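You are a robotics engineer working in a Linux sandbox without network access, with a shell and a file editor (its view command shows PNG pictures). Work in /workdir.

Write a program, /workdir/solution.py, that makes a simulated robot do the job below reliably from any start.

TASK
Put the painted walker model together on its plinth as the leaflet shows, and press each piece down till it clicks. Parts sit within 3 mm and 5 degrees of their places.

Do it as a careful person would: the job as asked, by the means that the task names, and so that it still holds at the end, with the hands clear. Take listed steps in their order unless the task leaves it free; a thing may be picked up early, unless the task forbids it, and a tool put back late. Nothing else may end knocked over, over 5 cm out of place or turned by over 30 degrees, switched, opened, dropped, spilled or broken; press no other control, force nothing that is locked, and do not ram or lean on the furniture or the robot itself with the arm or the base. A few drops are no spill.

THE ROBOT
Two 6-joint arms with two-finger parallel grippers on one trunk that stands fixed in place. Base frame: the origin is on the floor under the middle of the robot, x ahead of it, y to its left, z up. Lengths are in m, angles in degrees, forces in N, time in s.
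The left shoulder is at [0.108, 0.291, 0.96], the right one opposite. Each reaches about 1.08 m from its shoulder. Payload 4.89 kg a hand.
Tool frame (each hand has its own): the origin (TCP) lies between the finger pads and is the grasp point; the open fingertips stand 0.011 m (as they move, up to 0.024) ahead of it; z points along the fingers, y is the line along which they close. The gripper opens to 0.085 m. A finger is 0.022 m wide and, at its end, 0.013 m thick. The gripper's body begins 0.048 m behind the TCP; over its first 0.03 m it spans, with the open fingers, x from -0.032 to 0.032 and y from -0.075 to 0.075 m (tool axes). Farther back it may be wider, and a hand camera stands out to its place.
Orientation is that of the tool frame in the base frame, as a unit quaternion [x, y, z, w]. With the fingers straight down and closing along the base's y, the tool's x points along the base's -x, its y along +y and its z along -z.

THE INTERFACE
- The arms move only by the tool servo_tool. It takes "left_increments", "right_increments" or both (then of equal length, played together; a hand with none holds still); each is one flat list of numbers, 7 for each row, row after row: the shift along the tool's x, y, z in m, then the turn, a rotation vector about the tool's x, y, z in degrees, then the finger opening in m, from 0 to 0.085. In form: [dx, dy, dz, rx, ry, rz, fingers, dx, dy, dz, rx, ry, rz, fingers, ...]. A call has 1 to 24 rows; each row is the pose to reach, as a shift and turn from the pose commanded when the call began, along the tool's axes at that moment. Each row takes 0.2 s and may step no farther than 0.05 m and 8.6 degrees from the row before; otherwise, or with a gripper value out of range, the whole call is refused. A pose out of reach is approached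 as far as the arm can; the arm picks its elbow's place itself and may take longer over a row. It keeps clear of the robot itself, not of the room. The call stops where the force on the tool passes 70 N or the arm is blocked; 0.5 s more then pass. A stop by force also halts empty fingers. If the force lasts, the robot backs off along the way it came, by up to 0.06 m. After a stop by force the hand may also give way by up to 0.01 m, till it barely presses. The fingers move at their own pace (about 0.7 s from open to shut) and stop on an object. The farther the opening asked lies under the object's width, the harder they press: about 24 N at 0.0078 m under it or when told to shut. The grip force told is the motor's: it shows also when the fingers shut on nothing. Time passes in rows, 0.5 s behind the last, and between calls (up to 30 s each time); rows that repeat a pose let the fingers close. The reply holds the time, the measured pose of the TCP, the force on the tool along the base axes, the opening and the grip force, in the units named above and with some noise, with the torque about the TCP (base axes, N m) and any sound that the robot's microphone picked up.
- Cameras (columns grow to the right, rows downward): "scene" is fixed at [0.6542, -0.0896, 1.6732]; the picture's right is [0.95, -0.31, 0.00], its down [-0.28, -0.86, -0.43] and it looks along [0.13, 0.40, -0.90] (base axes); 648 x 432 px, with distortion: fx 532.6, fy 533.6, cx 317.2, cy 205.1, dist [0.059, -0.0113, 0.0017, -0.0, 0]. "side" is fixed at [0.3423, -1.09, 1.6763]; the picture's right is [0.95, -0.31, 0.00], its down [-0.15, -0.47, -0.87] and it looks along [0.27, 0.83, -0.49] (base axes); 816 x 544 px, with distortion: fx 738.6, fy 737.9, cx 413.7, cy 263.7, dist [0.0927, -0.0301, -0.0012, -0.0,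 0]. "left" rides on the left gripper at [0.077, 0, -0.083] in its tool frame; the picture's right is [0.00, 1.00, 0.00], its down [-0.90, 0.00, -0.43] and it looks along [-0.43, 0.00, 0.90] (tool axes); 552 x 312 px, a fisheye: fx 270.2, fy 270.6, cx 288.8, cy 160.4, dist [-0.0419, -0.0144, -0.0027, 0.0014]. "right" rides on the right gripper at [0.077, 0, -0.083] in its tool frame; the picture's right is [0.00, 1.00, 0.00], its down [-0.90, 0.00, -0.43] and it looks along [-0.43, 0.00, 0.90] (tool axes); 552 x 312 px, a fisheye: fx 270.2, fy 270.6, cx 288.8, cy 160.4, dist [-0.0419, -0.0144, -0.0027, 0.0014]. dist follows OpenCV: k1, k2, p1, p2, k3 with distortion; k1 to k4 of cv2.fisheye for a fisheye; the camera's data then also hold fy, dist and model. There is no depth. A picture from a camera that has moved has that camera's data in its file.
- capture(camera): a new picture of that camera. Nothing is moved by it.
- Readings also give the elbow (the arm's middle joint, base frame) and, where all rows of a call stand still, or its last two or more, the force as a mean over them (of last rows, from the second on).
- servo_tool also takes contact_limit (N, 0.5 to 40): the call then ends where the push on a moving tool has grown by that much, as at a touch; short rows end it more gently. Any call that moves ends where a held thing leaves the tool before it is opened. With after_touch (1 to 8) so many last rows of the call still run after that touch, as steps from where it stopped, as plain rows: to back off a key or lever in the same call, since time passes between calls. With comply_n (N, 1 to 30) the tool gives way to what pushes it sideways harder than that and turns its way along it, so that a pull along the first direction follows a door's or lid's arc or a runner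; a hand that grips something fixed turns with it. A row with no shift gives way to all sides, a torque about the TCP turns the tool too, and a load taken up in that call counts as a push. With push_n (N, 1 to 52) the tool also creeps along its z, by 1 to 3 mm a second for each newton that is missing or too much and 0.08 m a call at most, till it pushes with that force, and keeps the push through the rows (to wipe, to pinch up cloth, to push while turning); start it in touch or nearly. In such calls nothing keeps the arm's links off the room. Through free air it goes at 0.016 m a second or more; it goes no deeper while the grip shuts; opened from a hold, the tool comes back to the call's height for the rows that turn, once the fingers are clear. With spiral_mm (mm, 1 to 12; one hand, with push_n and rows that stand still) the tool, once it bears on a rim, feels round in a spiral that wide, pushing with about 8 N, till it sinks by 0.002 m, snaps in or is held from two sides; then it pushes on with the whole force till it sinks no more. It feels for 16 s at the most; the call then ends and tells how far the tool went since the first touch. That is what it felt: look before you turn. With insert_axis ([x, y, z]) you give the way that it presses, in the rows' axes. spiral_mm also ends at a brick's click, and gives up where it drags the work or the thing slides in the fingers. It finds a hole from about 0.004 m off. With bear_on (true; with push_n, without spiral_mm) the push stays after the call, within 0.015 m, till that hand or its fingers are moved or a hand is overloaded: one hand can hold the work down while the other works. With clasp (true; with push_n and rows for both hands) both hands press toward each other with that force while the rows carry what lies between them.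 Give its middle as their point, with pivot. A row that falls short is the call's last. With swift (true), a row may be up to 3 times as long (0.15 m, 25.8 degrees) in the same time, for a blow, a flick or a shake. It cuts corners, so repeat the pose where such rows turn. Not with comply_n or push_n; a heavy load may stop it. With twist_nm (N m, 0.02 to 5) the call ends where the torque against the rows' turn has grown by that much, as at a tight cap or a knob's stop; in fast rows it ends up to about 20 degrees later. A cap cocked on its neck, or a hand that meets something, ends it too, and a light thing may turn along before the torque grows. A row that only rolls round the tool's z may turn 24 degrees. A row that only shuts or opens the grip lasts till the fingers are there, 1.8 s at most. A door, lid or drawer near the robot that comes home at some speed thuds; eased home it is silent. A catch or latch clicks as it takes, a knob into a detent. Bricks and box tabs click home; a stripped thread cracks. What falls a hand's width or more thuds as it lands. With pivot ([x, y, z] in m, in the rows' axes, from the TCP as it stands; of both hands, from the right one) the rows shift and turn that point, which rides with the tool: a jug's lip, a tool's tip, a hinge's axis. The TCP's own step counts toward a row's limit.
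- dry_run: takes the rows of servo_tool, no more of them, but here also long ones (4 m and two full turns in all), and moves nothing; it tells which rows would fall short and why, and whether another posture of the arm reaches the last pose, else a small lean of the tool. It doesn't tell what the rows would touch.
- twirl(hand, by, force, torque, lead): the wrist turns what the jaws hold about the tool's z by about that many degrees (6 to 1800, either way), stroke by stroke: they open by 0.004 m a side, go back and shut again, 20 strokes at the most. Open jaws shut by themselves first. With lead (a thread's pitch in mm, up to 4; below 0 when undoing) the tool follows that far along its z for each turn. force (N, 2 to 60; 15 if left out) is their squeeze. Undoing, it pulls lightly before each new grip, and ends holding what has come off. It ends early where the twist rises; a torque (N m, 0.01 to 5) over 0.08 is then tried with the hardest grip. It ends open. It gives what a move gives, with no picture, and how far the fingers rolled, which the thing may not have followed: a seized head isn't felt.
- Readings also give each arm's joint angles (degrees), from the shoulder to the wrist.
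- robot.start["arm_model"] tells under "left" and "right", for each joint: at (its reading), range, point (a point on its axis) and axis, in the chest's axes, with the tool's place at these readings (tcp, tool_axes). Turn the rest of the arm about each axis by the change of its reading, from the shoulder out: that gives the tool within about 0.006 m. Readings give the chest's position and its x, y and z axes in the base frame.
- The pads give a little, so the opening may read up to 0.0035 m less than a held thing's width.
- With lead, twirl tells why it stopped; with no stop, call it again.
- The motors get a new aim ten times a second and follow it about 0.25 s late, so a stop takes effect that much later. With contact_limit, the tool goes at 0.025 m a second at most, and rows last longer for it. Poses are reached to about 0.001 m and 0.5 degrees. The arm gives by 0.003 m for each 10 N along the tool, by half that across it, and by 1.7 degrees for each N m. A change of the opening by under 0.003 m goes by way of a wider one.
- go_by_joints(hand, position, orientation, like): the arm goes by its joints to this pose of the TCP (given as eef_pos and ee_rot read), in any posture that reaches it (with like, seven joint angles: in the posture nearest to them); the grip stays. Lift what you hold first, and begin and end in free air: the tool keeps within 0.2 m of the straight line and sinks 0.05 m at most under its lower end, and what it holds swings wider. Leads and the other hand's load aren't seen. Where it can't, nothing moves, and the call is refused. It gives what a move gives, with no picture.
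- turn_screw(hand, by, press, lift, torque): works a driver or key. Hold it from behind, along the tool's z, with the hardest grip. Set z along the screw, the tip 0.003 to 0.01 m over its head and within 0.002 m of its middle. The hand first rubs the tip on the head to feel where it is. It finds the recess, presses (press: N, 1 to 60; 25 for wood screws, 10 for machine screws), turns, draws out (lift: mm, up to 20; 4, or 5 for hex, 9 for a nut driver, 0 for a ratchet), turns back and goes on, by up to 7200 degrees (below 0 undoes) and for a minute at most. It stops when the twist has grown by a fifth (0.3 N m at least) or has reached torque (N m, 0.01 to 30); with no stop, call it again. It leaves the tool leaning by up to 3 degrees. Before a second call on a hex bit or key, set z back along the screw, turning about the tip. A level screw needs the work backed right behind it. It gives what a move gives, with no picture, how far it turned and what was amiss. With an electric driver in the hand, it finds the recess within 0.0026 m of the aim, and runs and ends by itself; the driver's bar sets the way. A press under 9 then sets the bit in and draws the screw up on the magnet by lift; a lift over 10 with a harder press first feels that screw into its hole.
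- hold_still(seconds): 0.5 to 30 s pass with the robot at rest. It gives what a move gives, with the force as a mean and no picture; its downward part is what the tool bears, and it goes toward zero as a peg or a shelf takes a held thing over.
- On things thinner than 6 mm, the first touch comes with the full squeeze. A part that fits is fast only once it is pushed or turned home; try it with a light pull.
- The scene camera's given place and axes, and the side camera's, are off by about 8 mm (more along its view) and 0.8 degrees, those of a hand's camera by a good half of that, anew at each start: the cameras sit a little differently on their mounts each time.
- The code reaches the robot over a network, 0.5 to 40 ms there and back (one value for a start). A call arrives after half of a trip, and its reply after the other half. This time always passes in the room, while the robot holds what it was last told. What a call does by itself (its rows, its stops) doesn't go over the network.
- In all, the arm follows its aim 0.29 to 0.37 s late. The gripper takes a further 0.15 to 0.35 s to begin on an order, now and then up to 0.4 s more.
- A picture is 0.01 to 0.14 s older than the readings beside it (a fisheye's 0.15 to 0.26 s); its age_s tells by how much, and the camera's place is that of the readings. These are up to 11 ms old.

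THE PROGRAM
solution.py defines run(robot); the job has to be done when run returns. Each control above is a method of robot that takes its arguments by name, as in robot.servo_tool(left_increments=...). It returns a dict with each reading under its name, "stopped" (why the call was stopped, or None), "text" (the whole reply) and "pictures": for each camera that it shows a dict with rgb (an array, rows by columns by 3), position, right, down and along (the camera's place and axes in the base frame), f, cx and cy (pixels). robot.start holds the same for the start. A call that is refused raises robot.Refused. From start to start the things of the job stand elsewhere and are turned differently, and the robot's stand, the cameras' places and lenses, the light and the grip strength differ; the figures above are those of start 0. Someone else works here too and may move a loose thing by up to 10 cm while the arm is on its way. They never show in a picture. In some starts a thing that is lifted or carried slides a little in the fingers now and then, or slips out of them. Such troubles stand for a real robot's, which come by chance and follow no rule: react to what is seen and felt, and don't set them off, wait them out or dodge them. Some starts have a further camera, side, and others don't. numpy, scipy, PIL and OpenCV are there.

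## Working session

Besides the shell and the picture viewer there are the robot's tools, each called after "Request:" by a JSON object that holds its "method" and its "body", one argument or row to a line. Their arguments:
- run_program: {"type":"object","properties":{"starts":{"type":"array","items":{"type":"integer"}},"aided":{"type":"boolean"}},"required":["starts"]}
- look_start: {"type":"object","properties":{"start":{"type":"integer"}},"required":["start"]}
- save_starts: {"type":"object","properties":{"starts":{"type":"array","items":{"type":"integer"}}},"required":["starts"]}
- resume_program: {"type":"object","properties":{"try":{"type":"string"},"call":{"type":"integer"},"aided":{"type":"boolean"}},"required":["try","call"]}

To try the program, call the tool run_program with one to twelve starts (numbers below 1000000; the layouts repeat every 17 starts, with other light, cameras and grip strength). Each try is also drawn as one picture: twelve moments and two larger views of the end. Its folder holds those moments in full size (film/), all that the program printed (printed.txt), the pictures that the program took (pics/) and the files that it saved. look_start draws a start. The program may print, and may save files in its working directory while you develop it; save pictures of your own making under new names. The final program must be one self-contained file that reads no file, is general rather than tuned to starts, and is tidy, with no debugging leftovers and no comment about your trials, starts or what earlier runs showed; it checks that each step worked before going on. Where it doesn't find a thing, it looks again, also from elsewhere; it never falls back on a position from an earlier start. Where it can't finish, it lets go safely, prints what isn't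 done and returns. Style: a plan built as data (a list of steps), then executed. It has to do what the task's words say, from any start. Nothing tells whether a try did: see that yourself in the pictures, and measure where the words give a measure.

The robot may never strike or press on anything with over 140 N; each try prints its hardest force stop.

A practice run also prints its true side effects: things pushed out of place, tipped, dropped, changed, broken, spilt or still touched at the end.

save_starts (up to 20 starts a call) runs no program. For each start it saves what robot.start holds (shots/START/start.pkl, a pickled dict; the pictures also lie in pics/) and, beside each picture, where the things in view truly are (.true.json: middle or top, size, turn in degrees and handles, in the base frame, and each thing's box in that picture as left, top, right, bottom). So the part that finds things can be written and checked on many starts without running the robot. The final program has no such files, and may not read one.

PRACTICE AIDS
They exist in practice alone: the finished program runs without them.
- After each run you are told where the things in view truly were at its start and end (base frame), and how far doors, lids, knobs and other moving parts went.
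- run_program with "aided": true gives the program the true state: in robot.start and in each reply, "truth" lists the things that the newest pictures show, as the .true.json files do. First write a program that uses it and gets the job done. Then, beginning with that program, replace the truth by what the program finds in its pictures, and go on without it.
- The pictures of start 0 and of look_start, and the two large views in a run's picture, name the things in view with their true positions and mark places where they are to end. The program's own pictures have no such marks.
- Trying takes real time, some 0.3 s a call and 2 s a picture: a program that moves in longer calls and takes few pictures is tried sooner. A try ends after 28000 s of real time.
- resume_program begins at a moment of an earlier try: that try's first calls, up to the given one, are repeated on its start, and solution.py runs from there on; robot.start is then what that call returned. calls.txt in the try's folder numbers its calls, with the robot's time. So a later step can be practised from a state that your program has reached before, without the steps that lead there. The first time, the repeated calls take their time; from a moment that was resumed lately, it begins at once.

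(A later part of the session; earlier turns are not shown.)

Request:
{"method": "run_program", "body": {
  "starts": [1001,1002,1003,1004,1005,1006,1007,1008,1009,1010],
  "aided": false
}}

```text
start 1001: the program ran to its end; ended at 1084 s after 340 calls; force stops 0; side effects: none; picture: runs/021_start1001/film.png
truly, at the start (base frame, m): walker plinth middle [0.695, 0.226, 0.763], turned -106.0 degrees; red leg middle [0.908, 0.199, 0.772], turned -97.0 degrees; yellow leg middle [0.82, 0.301, 0.772], turned -81.0 degrees; hip block middle [0.832, 0.38, 0.752], turned -171.0 degrees; green torso middle [0.964, 0.092, 0.762], turned -87.0 degrees; cream cockpit middle [0.651, 0.543, 0.756], turned -71.0 degrees; black engine middle [0.822, 0.026, 0.756], turned 14.0 degrees; copper exhaust pipe middle [0.867, 0.106, 0.759], turned 98.0 degrees; copper exhaust pipe middle [0.835, 0.238, 0.759], turned -42.0 degrees; drill arm middle [0.643, 0.39, 0.769], turned -128.0 degrees; red shoulder dome middle [0.643, 0.466, 0.748], turned 37.0 degrees; claw arm middle [0.923, 0.369, 0.769], turned 88.0 degrees; yellow shoulder dome middle [0.927, 0.284, 0.748], turned -61.0 degrees; white signal pod middle [0.664, 0.061, 0.751], turned -30.0 degrees; radar dish middle [0.72, 0.44, 0.75], turned 46.0 degrees; round battlement middle [0.678, -0.04, 0.749], turned -90.0 degrees
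truly, at the end (base frame, m): walker plinth middle [0.704, 0.165, 0.763], turned -107.0 degrees; red leg middle [0.908, 0.199, 0.772], turned -97.0 degrees; yellow leg middle [0.82, 0.301, 0.772], turned -81.0 degrees; hip block middle [0.832, 0.38, 0.752], turned -171.0 degrees; green torso middle [0.964, 0.092, 0.762], turned -87.0 degrees; cream cockpit middle [0.651, 0.543, 0.756], turned -71.0 degrees; black engine middle [0.822, 0.026, 0.756], turned 14.0 degrees; copper exhaust pipe middle [0.867, 0.106, 0.759], turned 98.0 degrees; copper exhaust pipe middle [0.835, 0.238, 0.759], turned -42.0 degrees; drill arm middle [0.643, 0.39, 0.769], turned -128.0 degrees; red shoulder dome middle [0.643, 0.466, 0.748], turned 37.0 degrees; claw arm middle [0.923, 0.369, 0.769], turned 88.0 degrees; yellow shoulder dome middle [0.927, 0.284, 0.748], turned -61.0 degrees; white signal pod middle [0.664, 0.061, 0.751], turned -30.0 degrees; radar dish middle [0.72, 0.44, 0.75], turned 46.0 degrees; cork holder middle [0.3, 0.725, 0.868], turned 0.0 degrees
Stopped: the cockpit was not found. Not done: gather the far parts, fit the red leg, fit the yellow leg, gather the far parts that were hemmed in, fit the hip block, fit the torso, fit the engine, fit the cockpit, fit the exhaust pipe, fit the exhaust pipe, fit the drill arm, fit the claw arm, fit the red dome, fit the yellow dome, fit the signal pod, fit the radar dish, look the model over.

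start 1002: the program ran to its end; ended at 677 s after 332 calls; force stops 0; side effects: none; picture: runs/021_start1002/film.png
truly, at the start (base frame, m): walker plinth middle [0.694, 0.28, 0.763], turned -86.0 degrees; red leg middle [0.93, 0.418, 0.772], turned -70.0 degrees; yellow leg middle [0.843, 0.109, 0.772], turned -153.0 degrees; hip block middle [0.86, 0.508, 0.752], turned -103.0 degrees; green torso middle [0.832, 0.31, 0.762], turned -150.0 degrees; cream cockpit middle [0.722, 0.515, 0.756], turned 15.0 degrees; black engine middle [0.829, 0.169, 0.756], turned -134.0 degrees; copper exhaust pipe middle [0.697, 0.068, 0.759], turned 152.0 degrees; copper exhaust pipe middle [0.732, 0.161, 0.759], turned 54.0 degrees; drill arm middle [0.933, 0.338, 0.769], turned -21.0 degrees; red shoulder dome middle [0.707, 0.416, 0.748], turned 116.0 degrees; claw arm middle [0.913, 0.199, 0.769], turned 130.0 degrees; yellow shoulder dome middle [0.906, 0.068, 0.748], turned -133.0 degrees; white signal pod middle [0.667, 0.163, 0.751], turned 72.0 degrees; radar dish middle [0.792, 0.435, 0.75], turned -5.0 degrees; portcullis middle [0.735, -0.064, 0.767], turned -90.0 degrees
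truly, at the end (base frame, m): walker plinth middle [0.69, 0.284, 0.763], turned -86.0 degrees; red leg middle [0.686, 0.304, 0.795], turned -86.0 degrees; yellow leg middle [0.689, 0.264, 0.795], turned -85.0 degrees; hip block middle [0.691, 0.284, 0.833], turned 94.0 degrees; green torso middle [0.691, 0.284, 0.861], turned -86.0 degrees; cream cockpit middle [0.661, 0.282, 0.861], turned -85.0 degrees; black engine middle [0.72, 0.286, 0.861], turned 94.0 degrees; copper exhaust pipe middle [0.721, 0.274, 0.889], turned 40.0 degrees; copper exhaust pipe middle [0.719, 0.298, 0.889], turned 69.0 degrees; drill arm middle [0.666, 0.326, 0.85], turned -86.0 degrees; red shoulder dome middle [0.688, 0.328, 0.881], turned -170.0 degrees; claw arm middle [0.673, 0.239, 0.85], turned -86.0 degrees; yellow shoulder dome middle [0.694, 0.24, 0.881], turned 152.0 degrees; white signal pod middle [0.691, 0.284, 0.888], turned 94.0 degrees; radar dish middle [0.691, 0.284, 0.902], turned -20.0 degrees; cork holder middle [0.3, 0.775, 0.868], turned 0.0 degrees

start 1003: the program ran to its end; ended at 642 s after 310 calls; force stops 0; side effects: none; picture: runs/021_start1003/film.png
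truly, at the start (base frame, m): walker plinth middle [0.717, 0.225, 0.763], turned -89.0 degrees; red leg middle [0.669, 0.335, 0.772], turned -179.0 degrees; yellow leg middle [0.692, 0.042, 0.772], turned -37.0 degrees; hip block middle [0.968, 0.401, 0.752], turned -32.0 degrees; green torso middle [0.941, 0.23, 0.762], turned -62.0 degrees; cream cockpit middle [0.769, 0.352, 0.756], turned -165.0 degrees; black engine middle [0.88, 0.043, 0.756], turned 163.0 degrees; copper exhaust pipe middle [0.795, 0.075, 0.759], turned 160.0 degrees; copper exhaust pipe middle [0.905, 0.144, 0.759], turned -112.0 degrees; drill arm middle [0.874, 0.483, 0.769], turned 127.0 degrees; red shoulder dome middle [0.83, 0.371, 0.748], turned -166.0 degrees; claw arm middle [0.838, 0.174, 0.769], turned -31.0 degrees; yellow shoulder dome middle [0.788, 0.01, 0.748], turned 114.0 degrees; white signal pod middle [0.849, 0.293, 0.751], turned -62.0 degrees; radar dish middle [0.73, 0.446, 0.75], turned -137.0 degrees; portcullis middle [0.735, -0.114, 0.767], turned -90.0 degrees
truly, at the end (base frame, m): walker plinth middle [0.715, 0.225, 0.763], turned -88.0 degrees; red leg middle [0.712, 0.245, 0.795], turned -88.0 degrees; yellow leg middle [0.713, 0.205, 0.795], turned -89.0 degrees; hip block middle [0.716, 0.225, 0.833], turned -88.0 degrees; green torso middle [0.715, 0.225, 0.861], turned -88.0 degrees; cream cockpit middle [0.685, 0.224, 0.861], turned -88.0 degrees; black engine middle [0.745, 0.226, 0.861], turned 92.0 degrees; copper exhaust pipe middle [0.745, 0.214, 0.889], turned 88.0 degrees; copper exhaust pipe middle [0.744, 0.238, 0.889], turned -96.0 degrees; drill arm middle [0.692, 0.267, 0.85], turned -89.0 degrees; red shoulder dome middle [0.714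, 0.269, 0.881], turned 104.0 degrees; claw arm middle [0.696, 0.18, 0.85], turned -87.0 degrees; yellow shoulder dome middle [0.717, 0.181, 0.881], turned 114.0 degrees; white signal pod middle [0.716, 0.225, 0.888], turned -88.0 degrees; radar dish middle [0.716, 0.225, 0.902], turned -154.0 degrees; spent cartridge middle [0.47, 0.715, 0.75], turned 3.0 degrees

start 1004: the program ran to its end; ended at 769 s after 349 calls; force stops 0; side effects: none; picture: runs/021_start1004/film.png
truly, at the start (base frame, m): walker plinth middle [0.754, 0.276, 0.763], turned -91.0 degrees; red leg middle [0.737, 0.436, 0.772], turned 37.0 degrees; yellow leg middle [0.996, 0.247, 0.772], turned 162.0 degrees; hip block middle [0.8, 0.58, 0.752], turned -33.0 degrees; green torso middle [0.892, 0.361, 0.762], turned 166.0 degrees; cream cockpit middle [0.834, 0.505, 0.756], turned 159.0 degrees; black engine middle [0.808, 0.142, 0.756], turned -90.0 degrees; copper exhaust pipe middle [0.709, 0.11, 0.759], turned -43.0 degrees; copper exhaust pipe middle [0.807, 0.386, 0.759], turned 168.0 degrees; drill arm middle [0.892, 0.071, 0.769], turned 80.0 degrees; red shoulder dome middle [0.979, 0.319, 0.748], turned -90.0 degrees; claw arm middle [0.873, 0.208, 0.769], turned 65.0 degrees; yellow shoulder dome middle [0.683, 0.169, 0.748], turned -12.0 degrees; white signal pod middle [0.742, 0.158, 0.751], turned -30.0 degrees; radar dish middle [0.762, 0.514, 0.75], turned -62.0 degrees; round battlement middle [0.728, 0.01, 0.749], turned -90.0 degrees
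truly, at the end (base frame, m): walker plinth middle [0.752, 0.276, 0.763], turned -91.0 degrees; red leg middle [0.75, 0.296, 0.795], turned -91.0 degrees; yellow leg middle [0.749, 0.256, 0.795], turned -91.0 degrees; hip block middle [0.753, 0.276, 0.833], turned 89.0 degrees; green torso middle [0.753, 0.276, 0.861], turned -91.0 degrees; cream cockpit middle [0.723, 0.277, 0.861], turned -91.0 degrees; black engine middle [0.782, 0.275, 0.861], turned -91.0 degrees; copper exhaust pipe middle [0.782, 0.263, 0.889], turned -134.0 degrees; copper exhaust pipe middle [0.782, 0.287, 0.889], turned 168.0 degrees; drill arm middle [0.732, 0.32, 0.85], turned -92.0 degrees; red shoulder dome middle [0.754, 0.32, 0.881], turned 179.0 degrees; claw arm middle [0.731, 0.232, 0.85], turned -91.0 degrees; yellow shoulder dome middle [0.752, 0.232, 0.881], turned -133.0 degrees; white signal pod middle [0.753, 0.276, 0.888], turned -91.0 degrees; radar dish middle [0.753, 0.276, 0.902], turned -155.0 degrees; cork holder middle [0.35, 0.775, 0.868], turned 0.0 degrees

start 1005: the program ran to its end; ended at 852 s after 379 calls; force stops 0; side effects: none; picture: runs/021_start1005/film.png
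truly, at the start (base frame, m): walker plinth middle [0.712, 0.275, 0.763], turned -90.0 degrees; red leg middle [0.665, 0.464, 0.772], turned -21.0 degrees; yellow leg middle [0.879, 0.07, 0.772], turned 154.0 degrees; hip block middle [0.904, 0.513, 0.752], turned 24.0 degrees; green torso middle [0.835, 0.293, 0.762], turned -95.0 degrees; cream cockpit middle [0.898, 0.126, 0.756], turned 145.0 degrees; black engine middle [0.709, 0.093, 0.756], turned -116.0 degrees; copper exhaust pipe middle [0.623, 0.266, 0.759], turned 8.0 degrees; copper exhaust pipe middle [0.913, 0.202, 0.759], turned -73.0 degrees; drill arm middle [0.829, 0.416, 0.769], turned -140.0 degrees; red shoulder dome middle [0.753, 0.483, 0.748], turned -54.0 degrees; claw arm middle [0.94, 0.259, 0.769], turned 86.0 degrees; yellow shoulder dome middle [0.825, 0.162, 0.748], turned -138.0 degrees; white signal pod middle [0.776, 0.05, 0.751], turned 175.0 degrees; radar dish middle [0.718, 0.404, 0.75], turned 52.0 degrees; round battlement middle [0.678, 0.01, 0.749], turned -90.0 degrees
truly, at the end (base frame, m): walker plinth middle [0.709, 0.275, 0.763], turned -90.0 degrees; red leg middle [0.706, 0.295, 0.795], turned -90.0 degrees; yellow leg middle [0.706, 0.255, 0.795], turned -90.0 degrees; hip block middle [0.71, 0.275, 0.833], turned -90.0 degrees; green torso middle [0.709, 0.275, 0.861], turned -90.0 degrees; cream cockpit middle [0.679, 0.274, 0.861], turned -90.0 degrees; black engine middle [0.739, 0.275, 0.861], turned -89.0 degrees; copper exhaust pipe middle [0.739, 0.263, 0.889], turned 97.0 degrees; copper exhaust pipe middle [0.739, 0.287, 0.889], turned -13.0 degrees; drill arm middle [0.687, 0.318, 0.85], turned -90.0 degrees; red shoulder dome middle [0.71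, 0.319, 0.881], turned 21.0 degrees; claw arm middle [0.689, 0.23, 0.85], turned -89.0 degrees; yellow shoulder dome middle [0.71, 0.231, 0.881], turned 145.0 degrees; white signal pod middle [0.71, 0.275, 0.888], turned -89.0 degrees; radar dish middle [0.71, 0.275, 0.902], turned 22.0 degrees; cork holder middle [0.3, 0.775, 0.868], turned 0.0 degrees

start 1006: the program ran to its end; ended at 676 s after 334 calls; force stops 0; side effects: none; picture: runs/021_start1006/film.png
truly, at the start (base frame, m): walker plinth middle [0.711, 0.29, 0.763], turned -105.0 degrees; red leg middle [0.974, 0.297, 0.772], turned -22.0 degrees; yellow leg middle [0.971, 0.075, 0.772], turned -7.0 degrees; hip block middle [0.702, 0.459, 0.752], turned 32.0 degrees; green torso middle [0.863, 0.3, 0.762], turned -79.0 degrees; cream cockpit middle [0.88, 0.491, 0.756], turned -111.0 degrees; black engine middle [0.808, 0.105, 0.756], turned 94.0 degrees; copper exhaust pipe middle [0.736, 0.138, 0.759], turned -142.0 degrees; copper exhaust pipe middle [0.819, 0.162, 0.759], turned 68.0 degrees; drill arm middle [0.796, 0.445, 0.769], turned 93.0 degrees; red shoulder dome middle [0.972, 0.379, 0.748], turned 158.0 degrees; claw arm middle [0.931, 0.153, 0.769], turned 174.0 degrees; yellow shoulder dome middle [0.84, 0.213, 0.748], turned -153.0 degrees; white signal pod middle [0.653, 0.15, 0.751], turned 67.0 degrees; radar dish middle [0.75, 0.539, 0.75], turned -146.0 degrees; round battlement middle [0.678, 0.01, 0.749], turned -90.0 degrees
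truly, at the end (base frame, m): walker plinth middle [0.707, 0.289, 0.763], turned -106.0 degrees; red leg middle [0.71, 0.309, 0.795], turned -105.0 degrees; yellow leg middle [0.7, 0.271, 0.795], turned -106.0 degrees; hip block middle [0.708, 0.289, 0.833], turned 74.0 degrees; green torso middle [0.708, 0.289, 0.861], turned -106.0 degrees; cream cockpit middle [0.679, 0.297, 0.861], turned -106.0 degrees; black engine middle [0.736, 0.281, 0.861], turned -106.0 degrees; copper exhaust pipe middle [0.74, 0.293, 0.889], turned -126.0 degrees; copper exhaust pipe middle [0.733, 0.27, 0.889], turned 157.0 degrees; drill arm middle [0.699, 0.337, 0.85], turned -106.0 degrees; red shoulder dome middle [0.72, 0.331, 0.881], turned -130.0 degrees; claw arm middle [0.676, 0.252, 0.85], turned -106.0 degrees; yellow shoulder dome middle [0.697, 0.247, 0.881], turned -77.0 degrees; white signal pod middle [0.708, 0.289, 0.888], turned 75.0 degrees; radar dish middle [0.708, 0.289, 0.902], turned 139.0 degrees; red thumb nut middle [0.372, 0.775, 0.824], turned 0.0 degrees

start 1007: the program ran to its end; ended at 957 s after 436 calls; force stops 0; side effects: none; picture: runs/021_start1007/film.png
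truly, at the start (base frame, m): walker plinth middle [0.799, 0.179, 0.763], turned -83.0 degrees; red leg middle [1.05, 0.266, 0.772], turned 152.0 degrees; yellow leg middle [0.945, -0.03, 0.772], turned 33.0 degrees; hip block middle [0.811, 0.366, 0.752], turned -41.0 degrees; green torso middle [0.937, 0.172, 0.762], turned 19.0 degrees; cream cockpit middle [0.753, 0.444, 0.756], turned 0.0 degrees; black engine middle [0.798, 0.041, 0.756], turned -168.0 degrees; copper exhaust pipe middle [0.864, 0.067, 0.759], turned -27.0 degrees; copper exhaust pipe middle [1.072, 0.218, 0.759], turned -33.0 degrees; drill arm middle [0.93, 0.314, 0.769], turned 141.0 degrees; red shoulder dome middle [0.943, 0.44, 0.748], turned 171.0 degrees; claw arm middle [0.928, 0.064, 0.769], turned -175.0 degrees; yellow shoulder dome middle [0.823, -0.022, 0.748], turned -133.0 degrees; white signal pod middle [0.766, -0.009, 0.751], turned -21.0 degrees; radar dish middle [0.742, 0.307, 0.75], turned -91.0 degrees; round battlement middle [0.778, -0.09, 0.749], turned -90.0 degrees
truly, at the end (base frame, m): walker plinth middle [0.797, 0.178, 0.763], turned -83.0 degrees; red leg middle [0.792, 0.198, 0.795], turned -83.0 degrees; yellow leg middle [0.797, 0.158, 0.795], turned -83.0 degrees; hip block middle [0.798, 0.178, 0.833], turned -83.0 degrees; green torso middle [0.798, 0.178, 0.861], turned -83.0 degrees; cream cockpit middle [0.768, 0.175, 0.861], turned -83.0 degrees; black engine middle [0.827, 0.182, 0.861], turned -83.0 degrees; copper exhaust pipe middle [0.825, 0.194, 0.889], turned -26.0 degrees; copper exhaust pipe middle [0.829, 0.17, 0.889], turned -122.0 degrees; drill arm middle [0.77, 0.218, 0.85], turned -83.0 degrees; red shoulder dome middle [0.793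, 0.222, 0.881], turned 81.0 degrees; claw arm middle [0.782, 0.132, 0.85], turned -83.0 degrees; yellow shoulder dome middle [0.804, 0.135, 0.881], turned 156.0 degrees; white signal pod middle [0.798, 0.178, 0.888], turned 97.0 degrees; radar dish middle [0.798, 0.178, 0.902], turned -138.0 degrees; extractor grille middle [0.4, 0.675, 0.827], turned 0.0 degrees

start 1008: the program ran to its end; ended at 715 s after 355 calls; force stops 0; side effects: none; picture: runs/021_start1008/film.png
truly, at the start (base frame, m): walker plinth middle [0.762, 0.275, 0.763], turned -90.0 degrees; red leg middle [0.946, 0.363, 0.772], turned 65.0 degrees; yellow leg middle [0.795, 0.136, 0.772], turned 15.0 degrees; hip block middle [0.735, 0.403, 0.752], turned -44.0 degrees; green torso middle [0.849, 0.421, 0.762], turned -32.0 degrees; cream cockpit middle [0.99, 0.491, 0.756], turned 103.0 degrees; black engine middle [1.016, 0.199, 0.756], turned -119.0 degrees; copper exhaust pipe middle [0.882, 0.139, 0.759], turned 4.0 degrees; copper exhaust pipe middle [0.682, 0.391, 0.759], turned -168.0 degrees; drill arm middle [0.727, 0.487, 0.769], turned 7.0 degrees; red shoulder dome middle [1.024, 0.413, 0.748], turned 107.0 degrees; claw arm middle [0.903, 0.246, 0.769], turned 115.0 degrees; yellow shoulder dome middle [0.879, 0.056, 0.748], turned -88.0 degrees; white signal pod middle [0.731, 0.091, 0.751], turned -150.0 degrees; radar dish middle [0.795, 0.558, 0.75], turned -83.0 degrees; round battlement middle [0.728, 0.01, 0.749], turned -90.0 degrees
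truly, at the end (base frame, m): walker plinth middle [0.758, 0.276, 0.763], turned -90.0 degrees; red leg middle [0.755, 0.296, 0.795], turned -89.0 degrees; yellow leg middle [0.755, 0.256, 0.795], turned -90.0 degrees; hip block middle [0.759, 0.276, 0.833], turned -89.0 degrees; green torso middle [0.758, 0.276, 0.861], turned -90.0 degrees; cream cockpit middle [0.728, 0.275, 0.861], turned -89.0 degrees; black engine middle [0.788, 0.276, 0.861], turned 91.0 degrees; copper exhaust pipe middle [0.788, 0.288, 0.889], turned 18.0 degrees; copper exhaust pipe middle [0.788, 0.264, 0.889], turned 176.0 degrees; drill arm middle [0.736, 0.319, 0.85], turned -89.0 degrees; red shoulder dome middle [0.759, 0.32, 0.881], turned 16.0 degrees; claw arm middle [0.738, 0.231, 0.85], turned -90.0 degrees; yellow shoulder dome middle [0.759, 0.232, 0.881], turned 167.0 degrees; white signal pod middle [0.759, 0.276, 0.888], turned -90.0 degrees; radar dish middle [0.759, 0.276, 0.902], turned -101.0 degrees; red thumb nut middle [0.422, 0.775, 0.824], turned 0.0 degrees

start 1009: the program ran to its end; ended at 695 s after 332 calls; force stops 0; side effects: none; picture: runs/021_start1009/film.png
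truly, at the start (base frame, m): walker plinth middle [0.712, 0.271, 0.763], turned -84.0 degrees; red leg middle [0.889, 0.473, 0.772], turned -29.0 degrees; yellow leg middle [0.951, 0.07, 0.772], turned 91.0 degrees; hip block middle [0.806, 0.46, 0.752], turned 26.0 degrees; green torso middle [0.839, 0.299, 0.762], turned -92.0 degrees; cream cockpit middle [0.719, 0.393, 0.756], turned 154.0 degrees; black engine middle [0.676, 0.153, 0.756], turned -10.0 degrees; copper exhaust pipe middle [0.861, 0.211, 0.759], turned 90.0 degrees; copper exhaust pipe middle [0.822, 0.395, 0.759], turned -43.0 degrees; drill arm middle [0.688, 0.518, 0.769], turned -155.0 degrees; red shoulder dome middle [0.938, 0.414, 0.748], turned 18.0 degrees; claw arm middle [0.759, 0.118, 0.769], turned -90.0 degrees; yellow shoulder dome middle [0.842, 0.059, 0.748], turned 179.0 degrees; white signal pod middle [0.765, 0.06, 0.751], turned 166.0 degrees; radar dish middle [0.796, 0.577, 0.75], turned -100.0 degrees; round battlement middle [0.678, 0.01, 0.749], turned -90.0 degrees
truly, at the end (base frame, m): walker plinth middle [0.709, 0.271, 0.763], turned -84.0 degrees; red leg middle [0.705, 0.291, 0.795], turned -85.0 degrees; yellow leg middle [0.709, 0.251, 0.795], turned -83.0 degrees; hip block middle [0.71, 0.271, 0.833], turned -84.0 degrees; green torso middle [0.71, 0.271, 0.861], turned -84.0 degrees; cream cockpit middle [0.68, 0.268, 0.861], turned -84.0 degrees; black engine middle [0.739, 0.274, 0.861], turned -84.0 degrees; copper exhaust pipe middle [0.738, 0.286, 0.889], turned 77.0 degrees; copper exhaust pipe middle [0.74, 0.262, 0.889], turned -133.0 degrees; drill arm middle [0.683, 0.312, 0.85], turned -84.0 degrees; red shoulder dome middle [0.705,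 0.315, 0.881], turned -75.0 degrees; claw arm middle [0.694, 0.225, 0.85], turned -84.0 degrees; yellow shoulder dome middle [0.715, 0.228, 0.881], turned 107.0 degrees; white signal pod middle [0.71, 0.271, 0.888], turned -84.0 degrees; radar dish middle [0.71, 0.271, 0.902], turned -113.0 degrees; red thumb nut middle [0.372, 0.775, 0.824], turned 0.0 degrees

start 1010: the program ran to its end; ended at 1097 s after 489 calls; force stops 0; side effects: none; picture: runs/021_start1010/film.png
truly, at the start (base frame, m): walker plinth middle [0.812, 0.175, 0.763], turned -90.0 degrees; red leg middle [0.894, 0.434, 0.772], turned -172.0 degrees; yellow leg middle [1.053, -0.021, 0.772], turned -85.0 degrees; hip block middle [0.808, 0.311, 0.752], turned 93.0 degrees; green torso middle [1.007, 0.173, 0.762], turned -18.0 degrees; cream cockpit middle [0.942, 0.384, 0.756], turned -137.0 degrees; black engine middle [0.757, 0.046, 0.756], turned 128.0 degrees; copper exhaust pipe middle [0.794, -0.042, 0.759], turned -102.0 degrees; copper exhaust pipe middle [0.862, -0.055, 0.759], turned 12.0 degrees; drill arm middle [0.948, 0.273, 0.769], turned -3.0 degrees; red shoulder dome middle [0.823, 0.038, 0.748], turned 0.0 degrees; claw arm middle [0.997, 0.046, 0.769], turned -27.0 degrees; yellow shoulder dome middle [0.878, -0.01, 0.748], turned -93.0 degrees; white signal pod middle [0.744, -0.023, 0.751], turned -152.0 degrees; radar dish middle [0.786, 0.39, 0.75], turned -177.0 degrees; red thumb nut middle [0.472, 0.675, 0.824], turned 0.0 degrees
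truly, at the end (base frame, m): walker plinth middle [0.81, 0.173, 0.763], turned -91.0 degrees; red leg middle [0.808, 0.193, 0.795], turned -91.0 degrees; yellow leg middle [0.807, 0.153, 0.795], turned -91.0 degrees; hip block middle [0.811, 0.173, 0.833], turned 89.0 degrees; green torso middle [0.81, 0.173, 0.861], turned -91.0 degrees; cream cockpit middle [0.78, 0.173, 0.861], turned -91.0 degrees; black engine middle [0.84, 0.173, 0.861], turned 89.0 degrees; copper exhaust pipe middle [0.84, 0.161, 0.889], turned 137.0 degrees; copper exhaust pipe middle [0.84, 0.185, 0.889], turned 70.0 degrees; drill arm middle [0.789, 0.216, 0.85], turned -90.0 degrees; red shoulder dome middle [0.811, 0.217, 0.881], turned -76.0 degrees; claw arm middle [0.789, 0.129, 0.85], turned -90.0 degrees; yellow shoulder dome middle [0.811, 0.129, 0.881], turned -135.0 degrees; white signal pod middle [0.811, 0.173, 0.888], turned -91.0 degrees; radar dish middle [0.811, 0.173, 0.902], turned 153.0 degrees; extractor grille middle [0.4, 0.675, 0.827], turned 0.0 degrees
```

```bash
cd /workdir; ls; ls runs | tail -30; ls runs/021_start1001 runs/021_start1001/film; ls runs/021_start1001/pics | head -100; cat runs/021_start1001/printed.txt
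```

```text
dev
pics
runs
shots
solution.py
src
start0
v
017_start68
017_start69
017_start70
017_start71
017_start72
017_start73
017_start74
017_start75
018_start75
019_start0
019_start4
020_start76
020_start77
020_start78
020_start79
020_start80
020_start81
020_start82
020_start83
020_start84
021_start1001
021_start1002
021_start1003
021_start1004
021_start1005
021_start1006
021_start1007
021_start1008
021_start1009
021_start1010
runs/021_start1001:
calls.txt
film
film.png
pics
printed.txt
solution.py

runs/021_start1001/film:
00_0s.png
01_33s.png
02_76s.png
03_106s.png
04_157s.png
05_231s.png
06_328s.png
07_430s.png
08_545s.png
09_685s.png
10_906s.png
11_1084s.png
000_left.json
000_left.png
000_right.json
000_right.png
000_scene.json
000_scene.png
000_side.json
000_side.png
004_left.json
004_left.png
007_left.json
007_left.png
009_left.json
009_left.png
012_left.json
012_left.png
014_left.json
014_left.png
018_left.json
018_left.png
021_left.json
021_left.png
023_left.json
023_left.png
027_left.json
027_left.png
030_left.json
030_left.png
033_scene.json
033_scene.png
034_side.json
034_side.png
037_left.json
037_left.png
040_left.json
040_left.png
042_left.json
042_left.png
045_left.json
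045_left.png
047_left.json
047_left.png
051_left.json
051_left.png
054_left.json
054_left.png
056_left.json
056_left.png
060_left.json
060_left.png
062_left.json
062_left.png
065_left.json
065_left.png
067_left.json
067_left.png
069_left.json
069_left.png
072_left.json
072_left.png
075_left.json
075_left.png
077_left.json
077_left.png
079_left.json
079_left.png
082_left.json
082_left.png
084_left.json
084_left.png
088_left.json
088_left.png
090_left.json
090_left.png
094_left.json
094_left.png
096_left.json
096_left.png
099_left.json
099_left.png
101_left.json
101_left.png
103_left.json
103_left.png
107_left.json
107_left.png
109_left.json
109_left.png
112_left.json
112_left.png
114_left.json
114_left.png
116_left.json
116_left.png
118_left.json
118_left.png
120_left.json
120_left.png
123_left.json
123_left.png
Stopped: the cockpit was not found. Not done: gather the far parts, fit the red leg, fit the yellow leg, gather the far parts that were hemmed in, fit the hip block, fit the torso, fit the engine, fit the cockpit, fit the exhaust pipe, fit the exhaust pipe, fit the drill arm, fit the claw arm, fit the red dome, fit the yellow dome, fit the signal pod, fit the radar dish, look the model over.
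```

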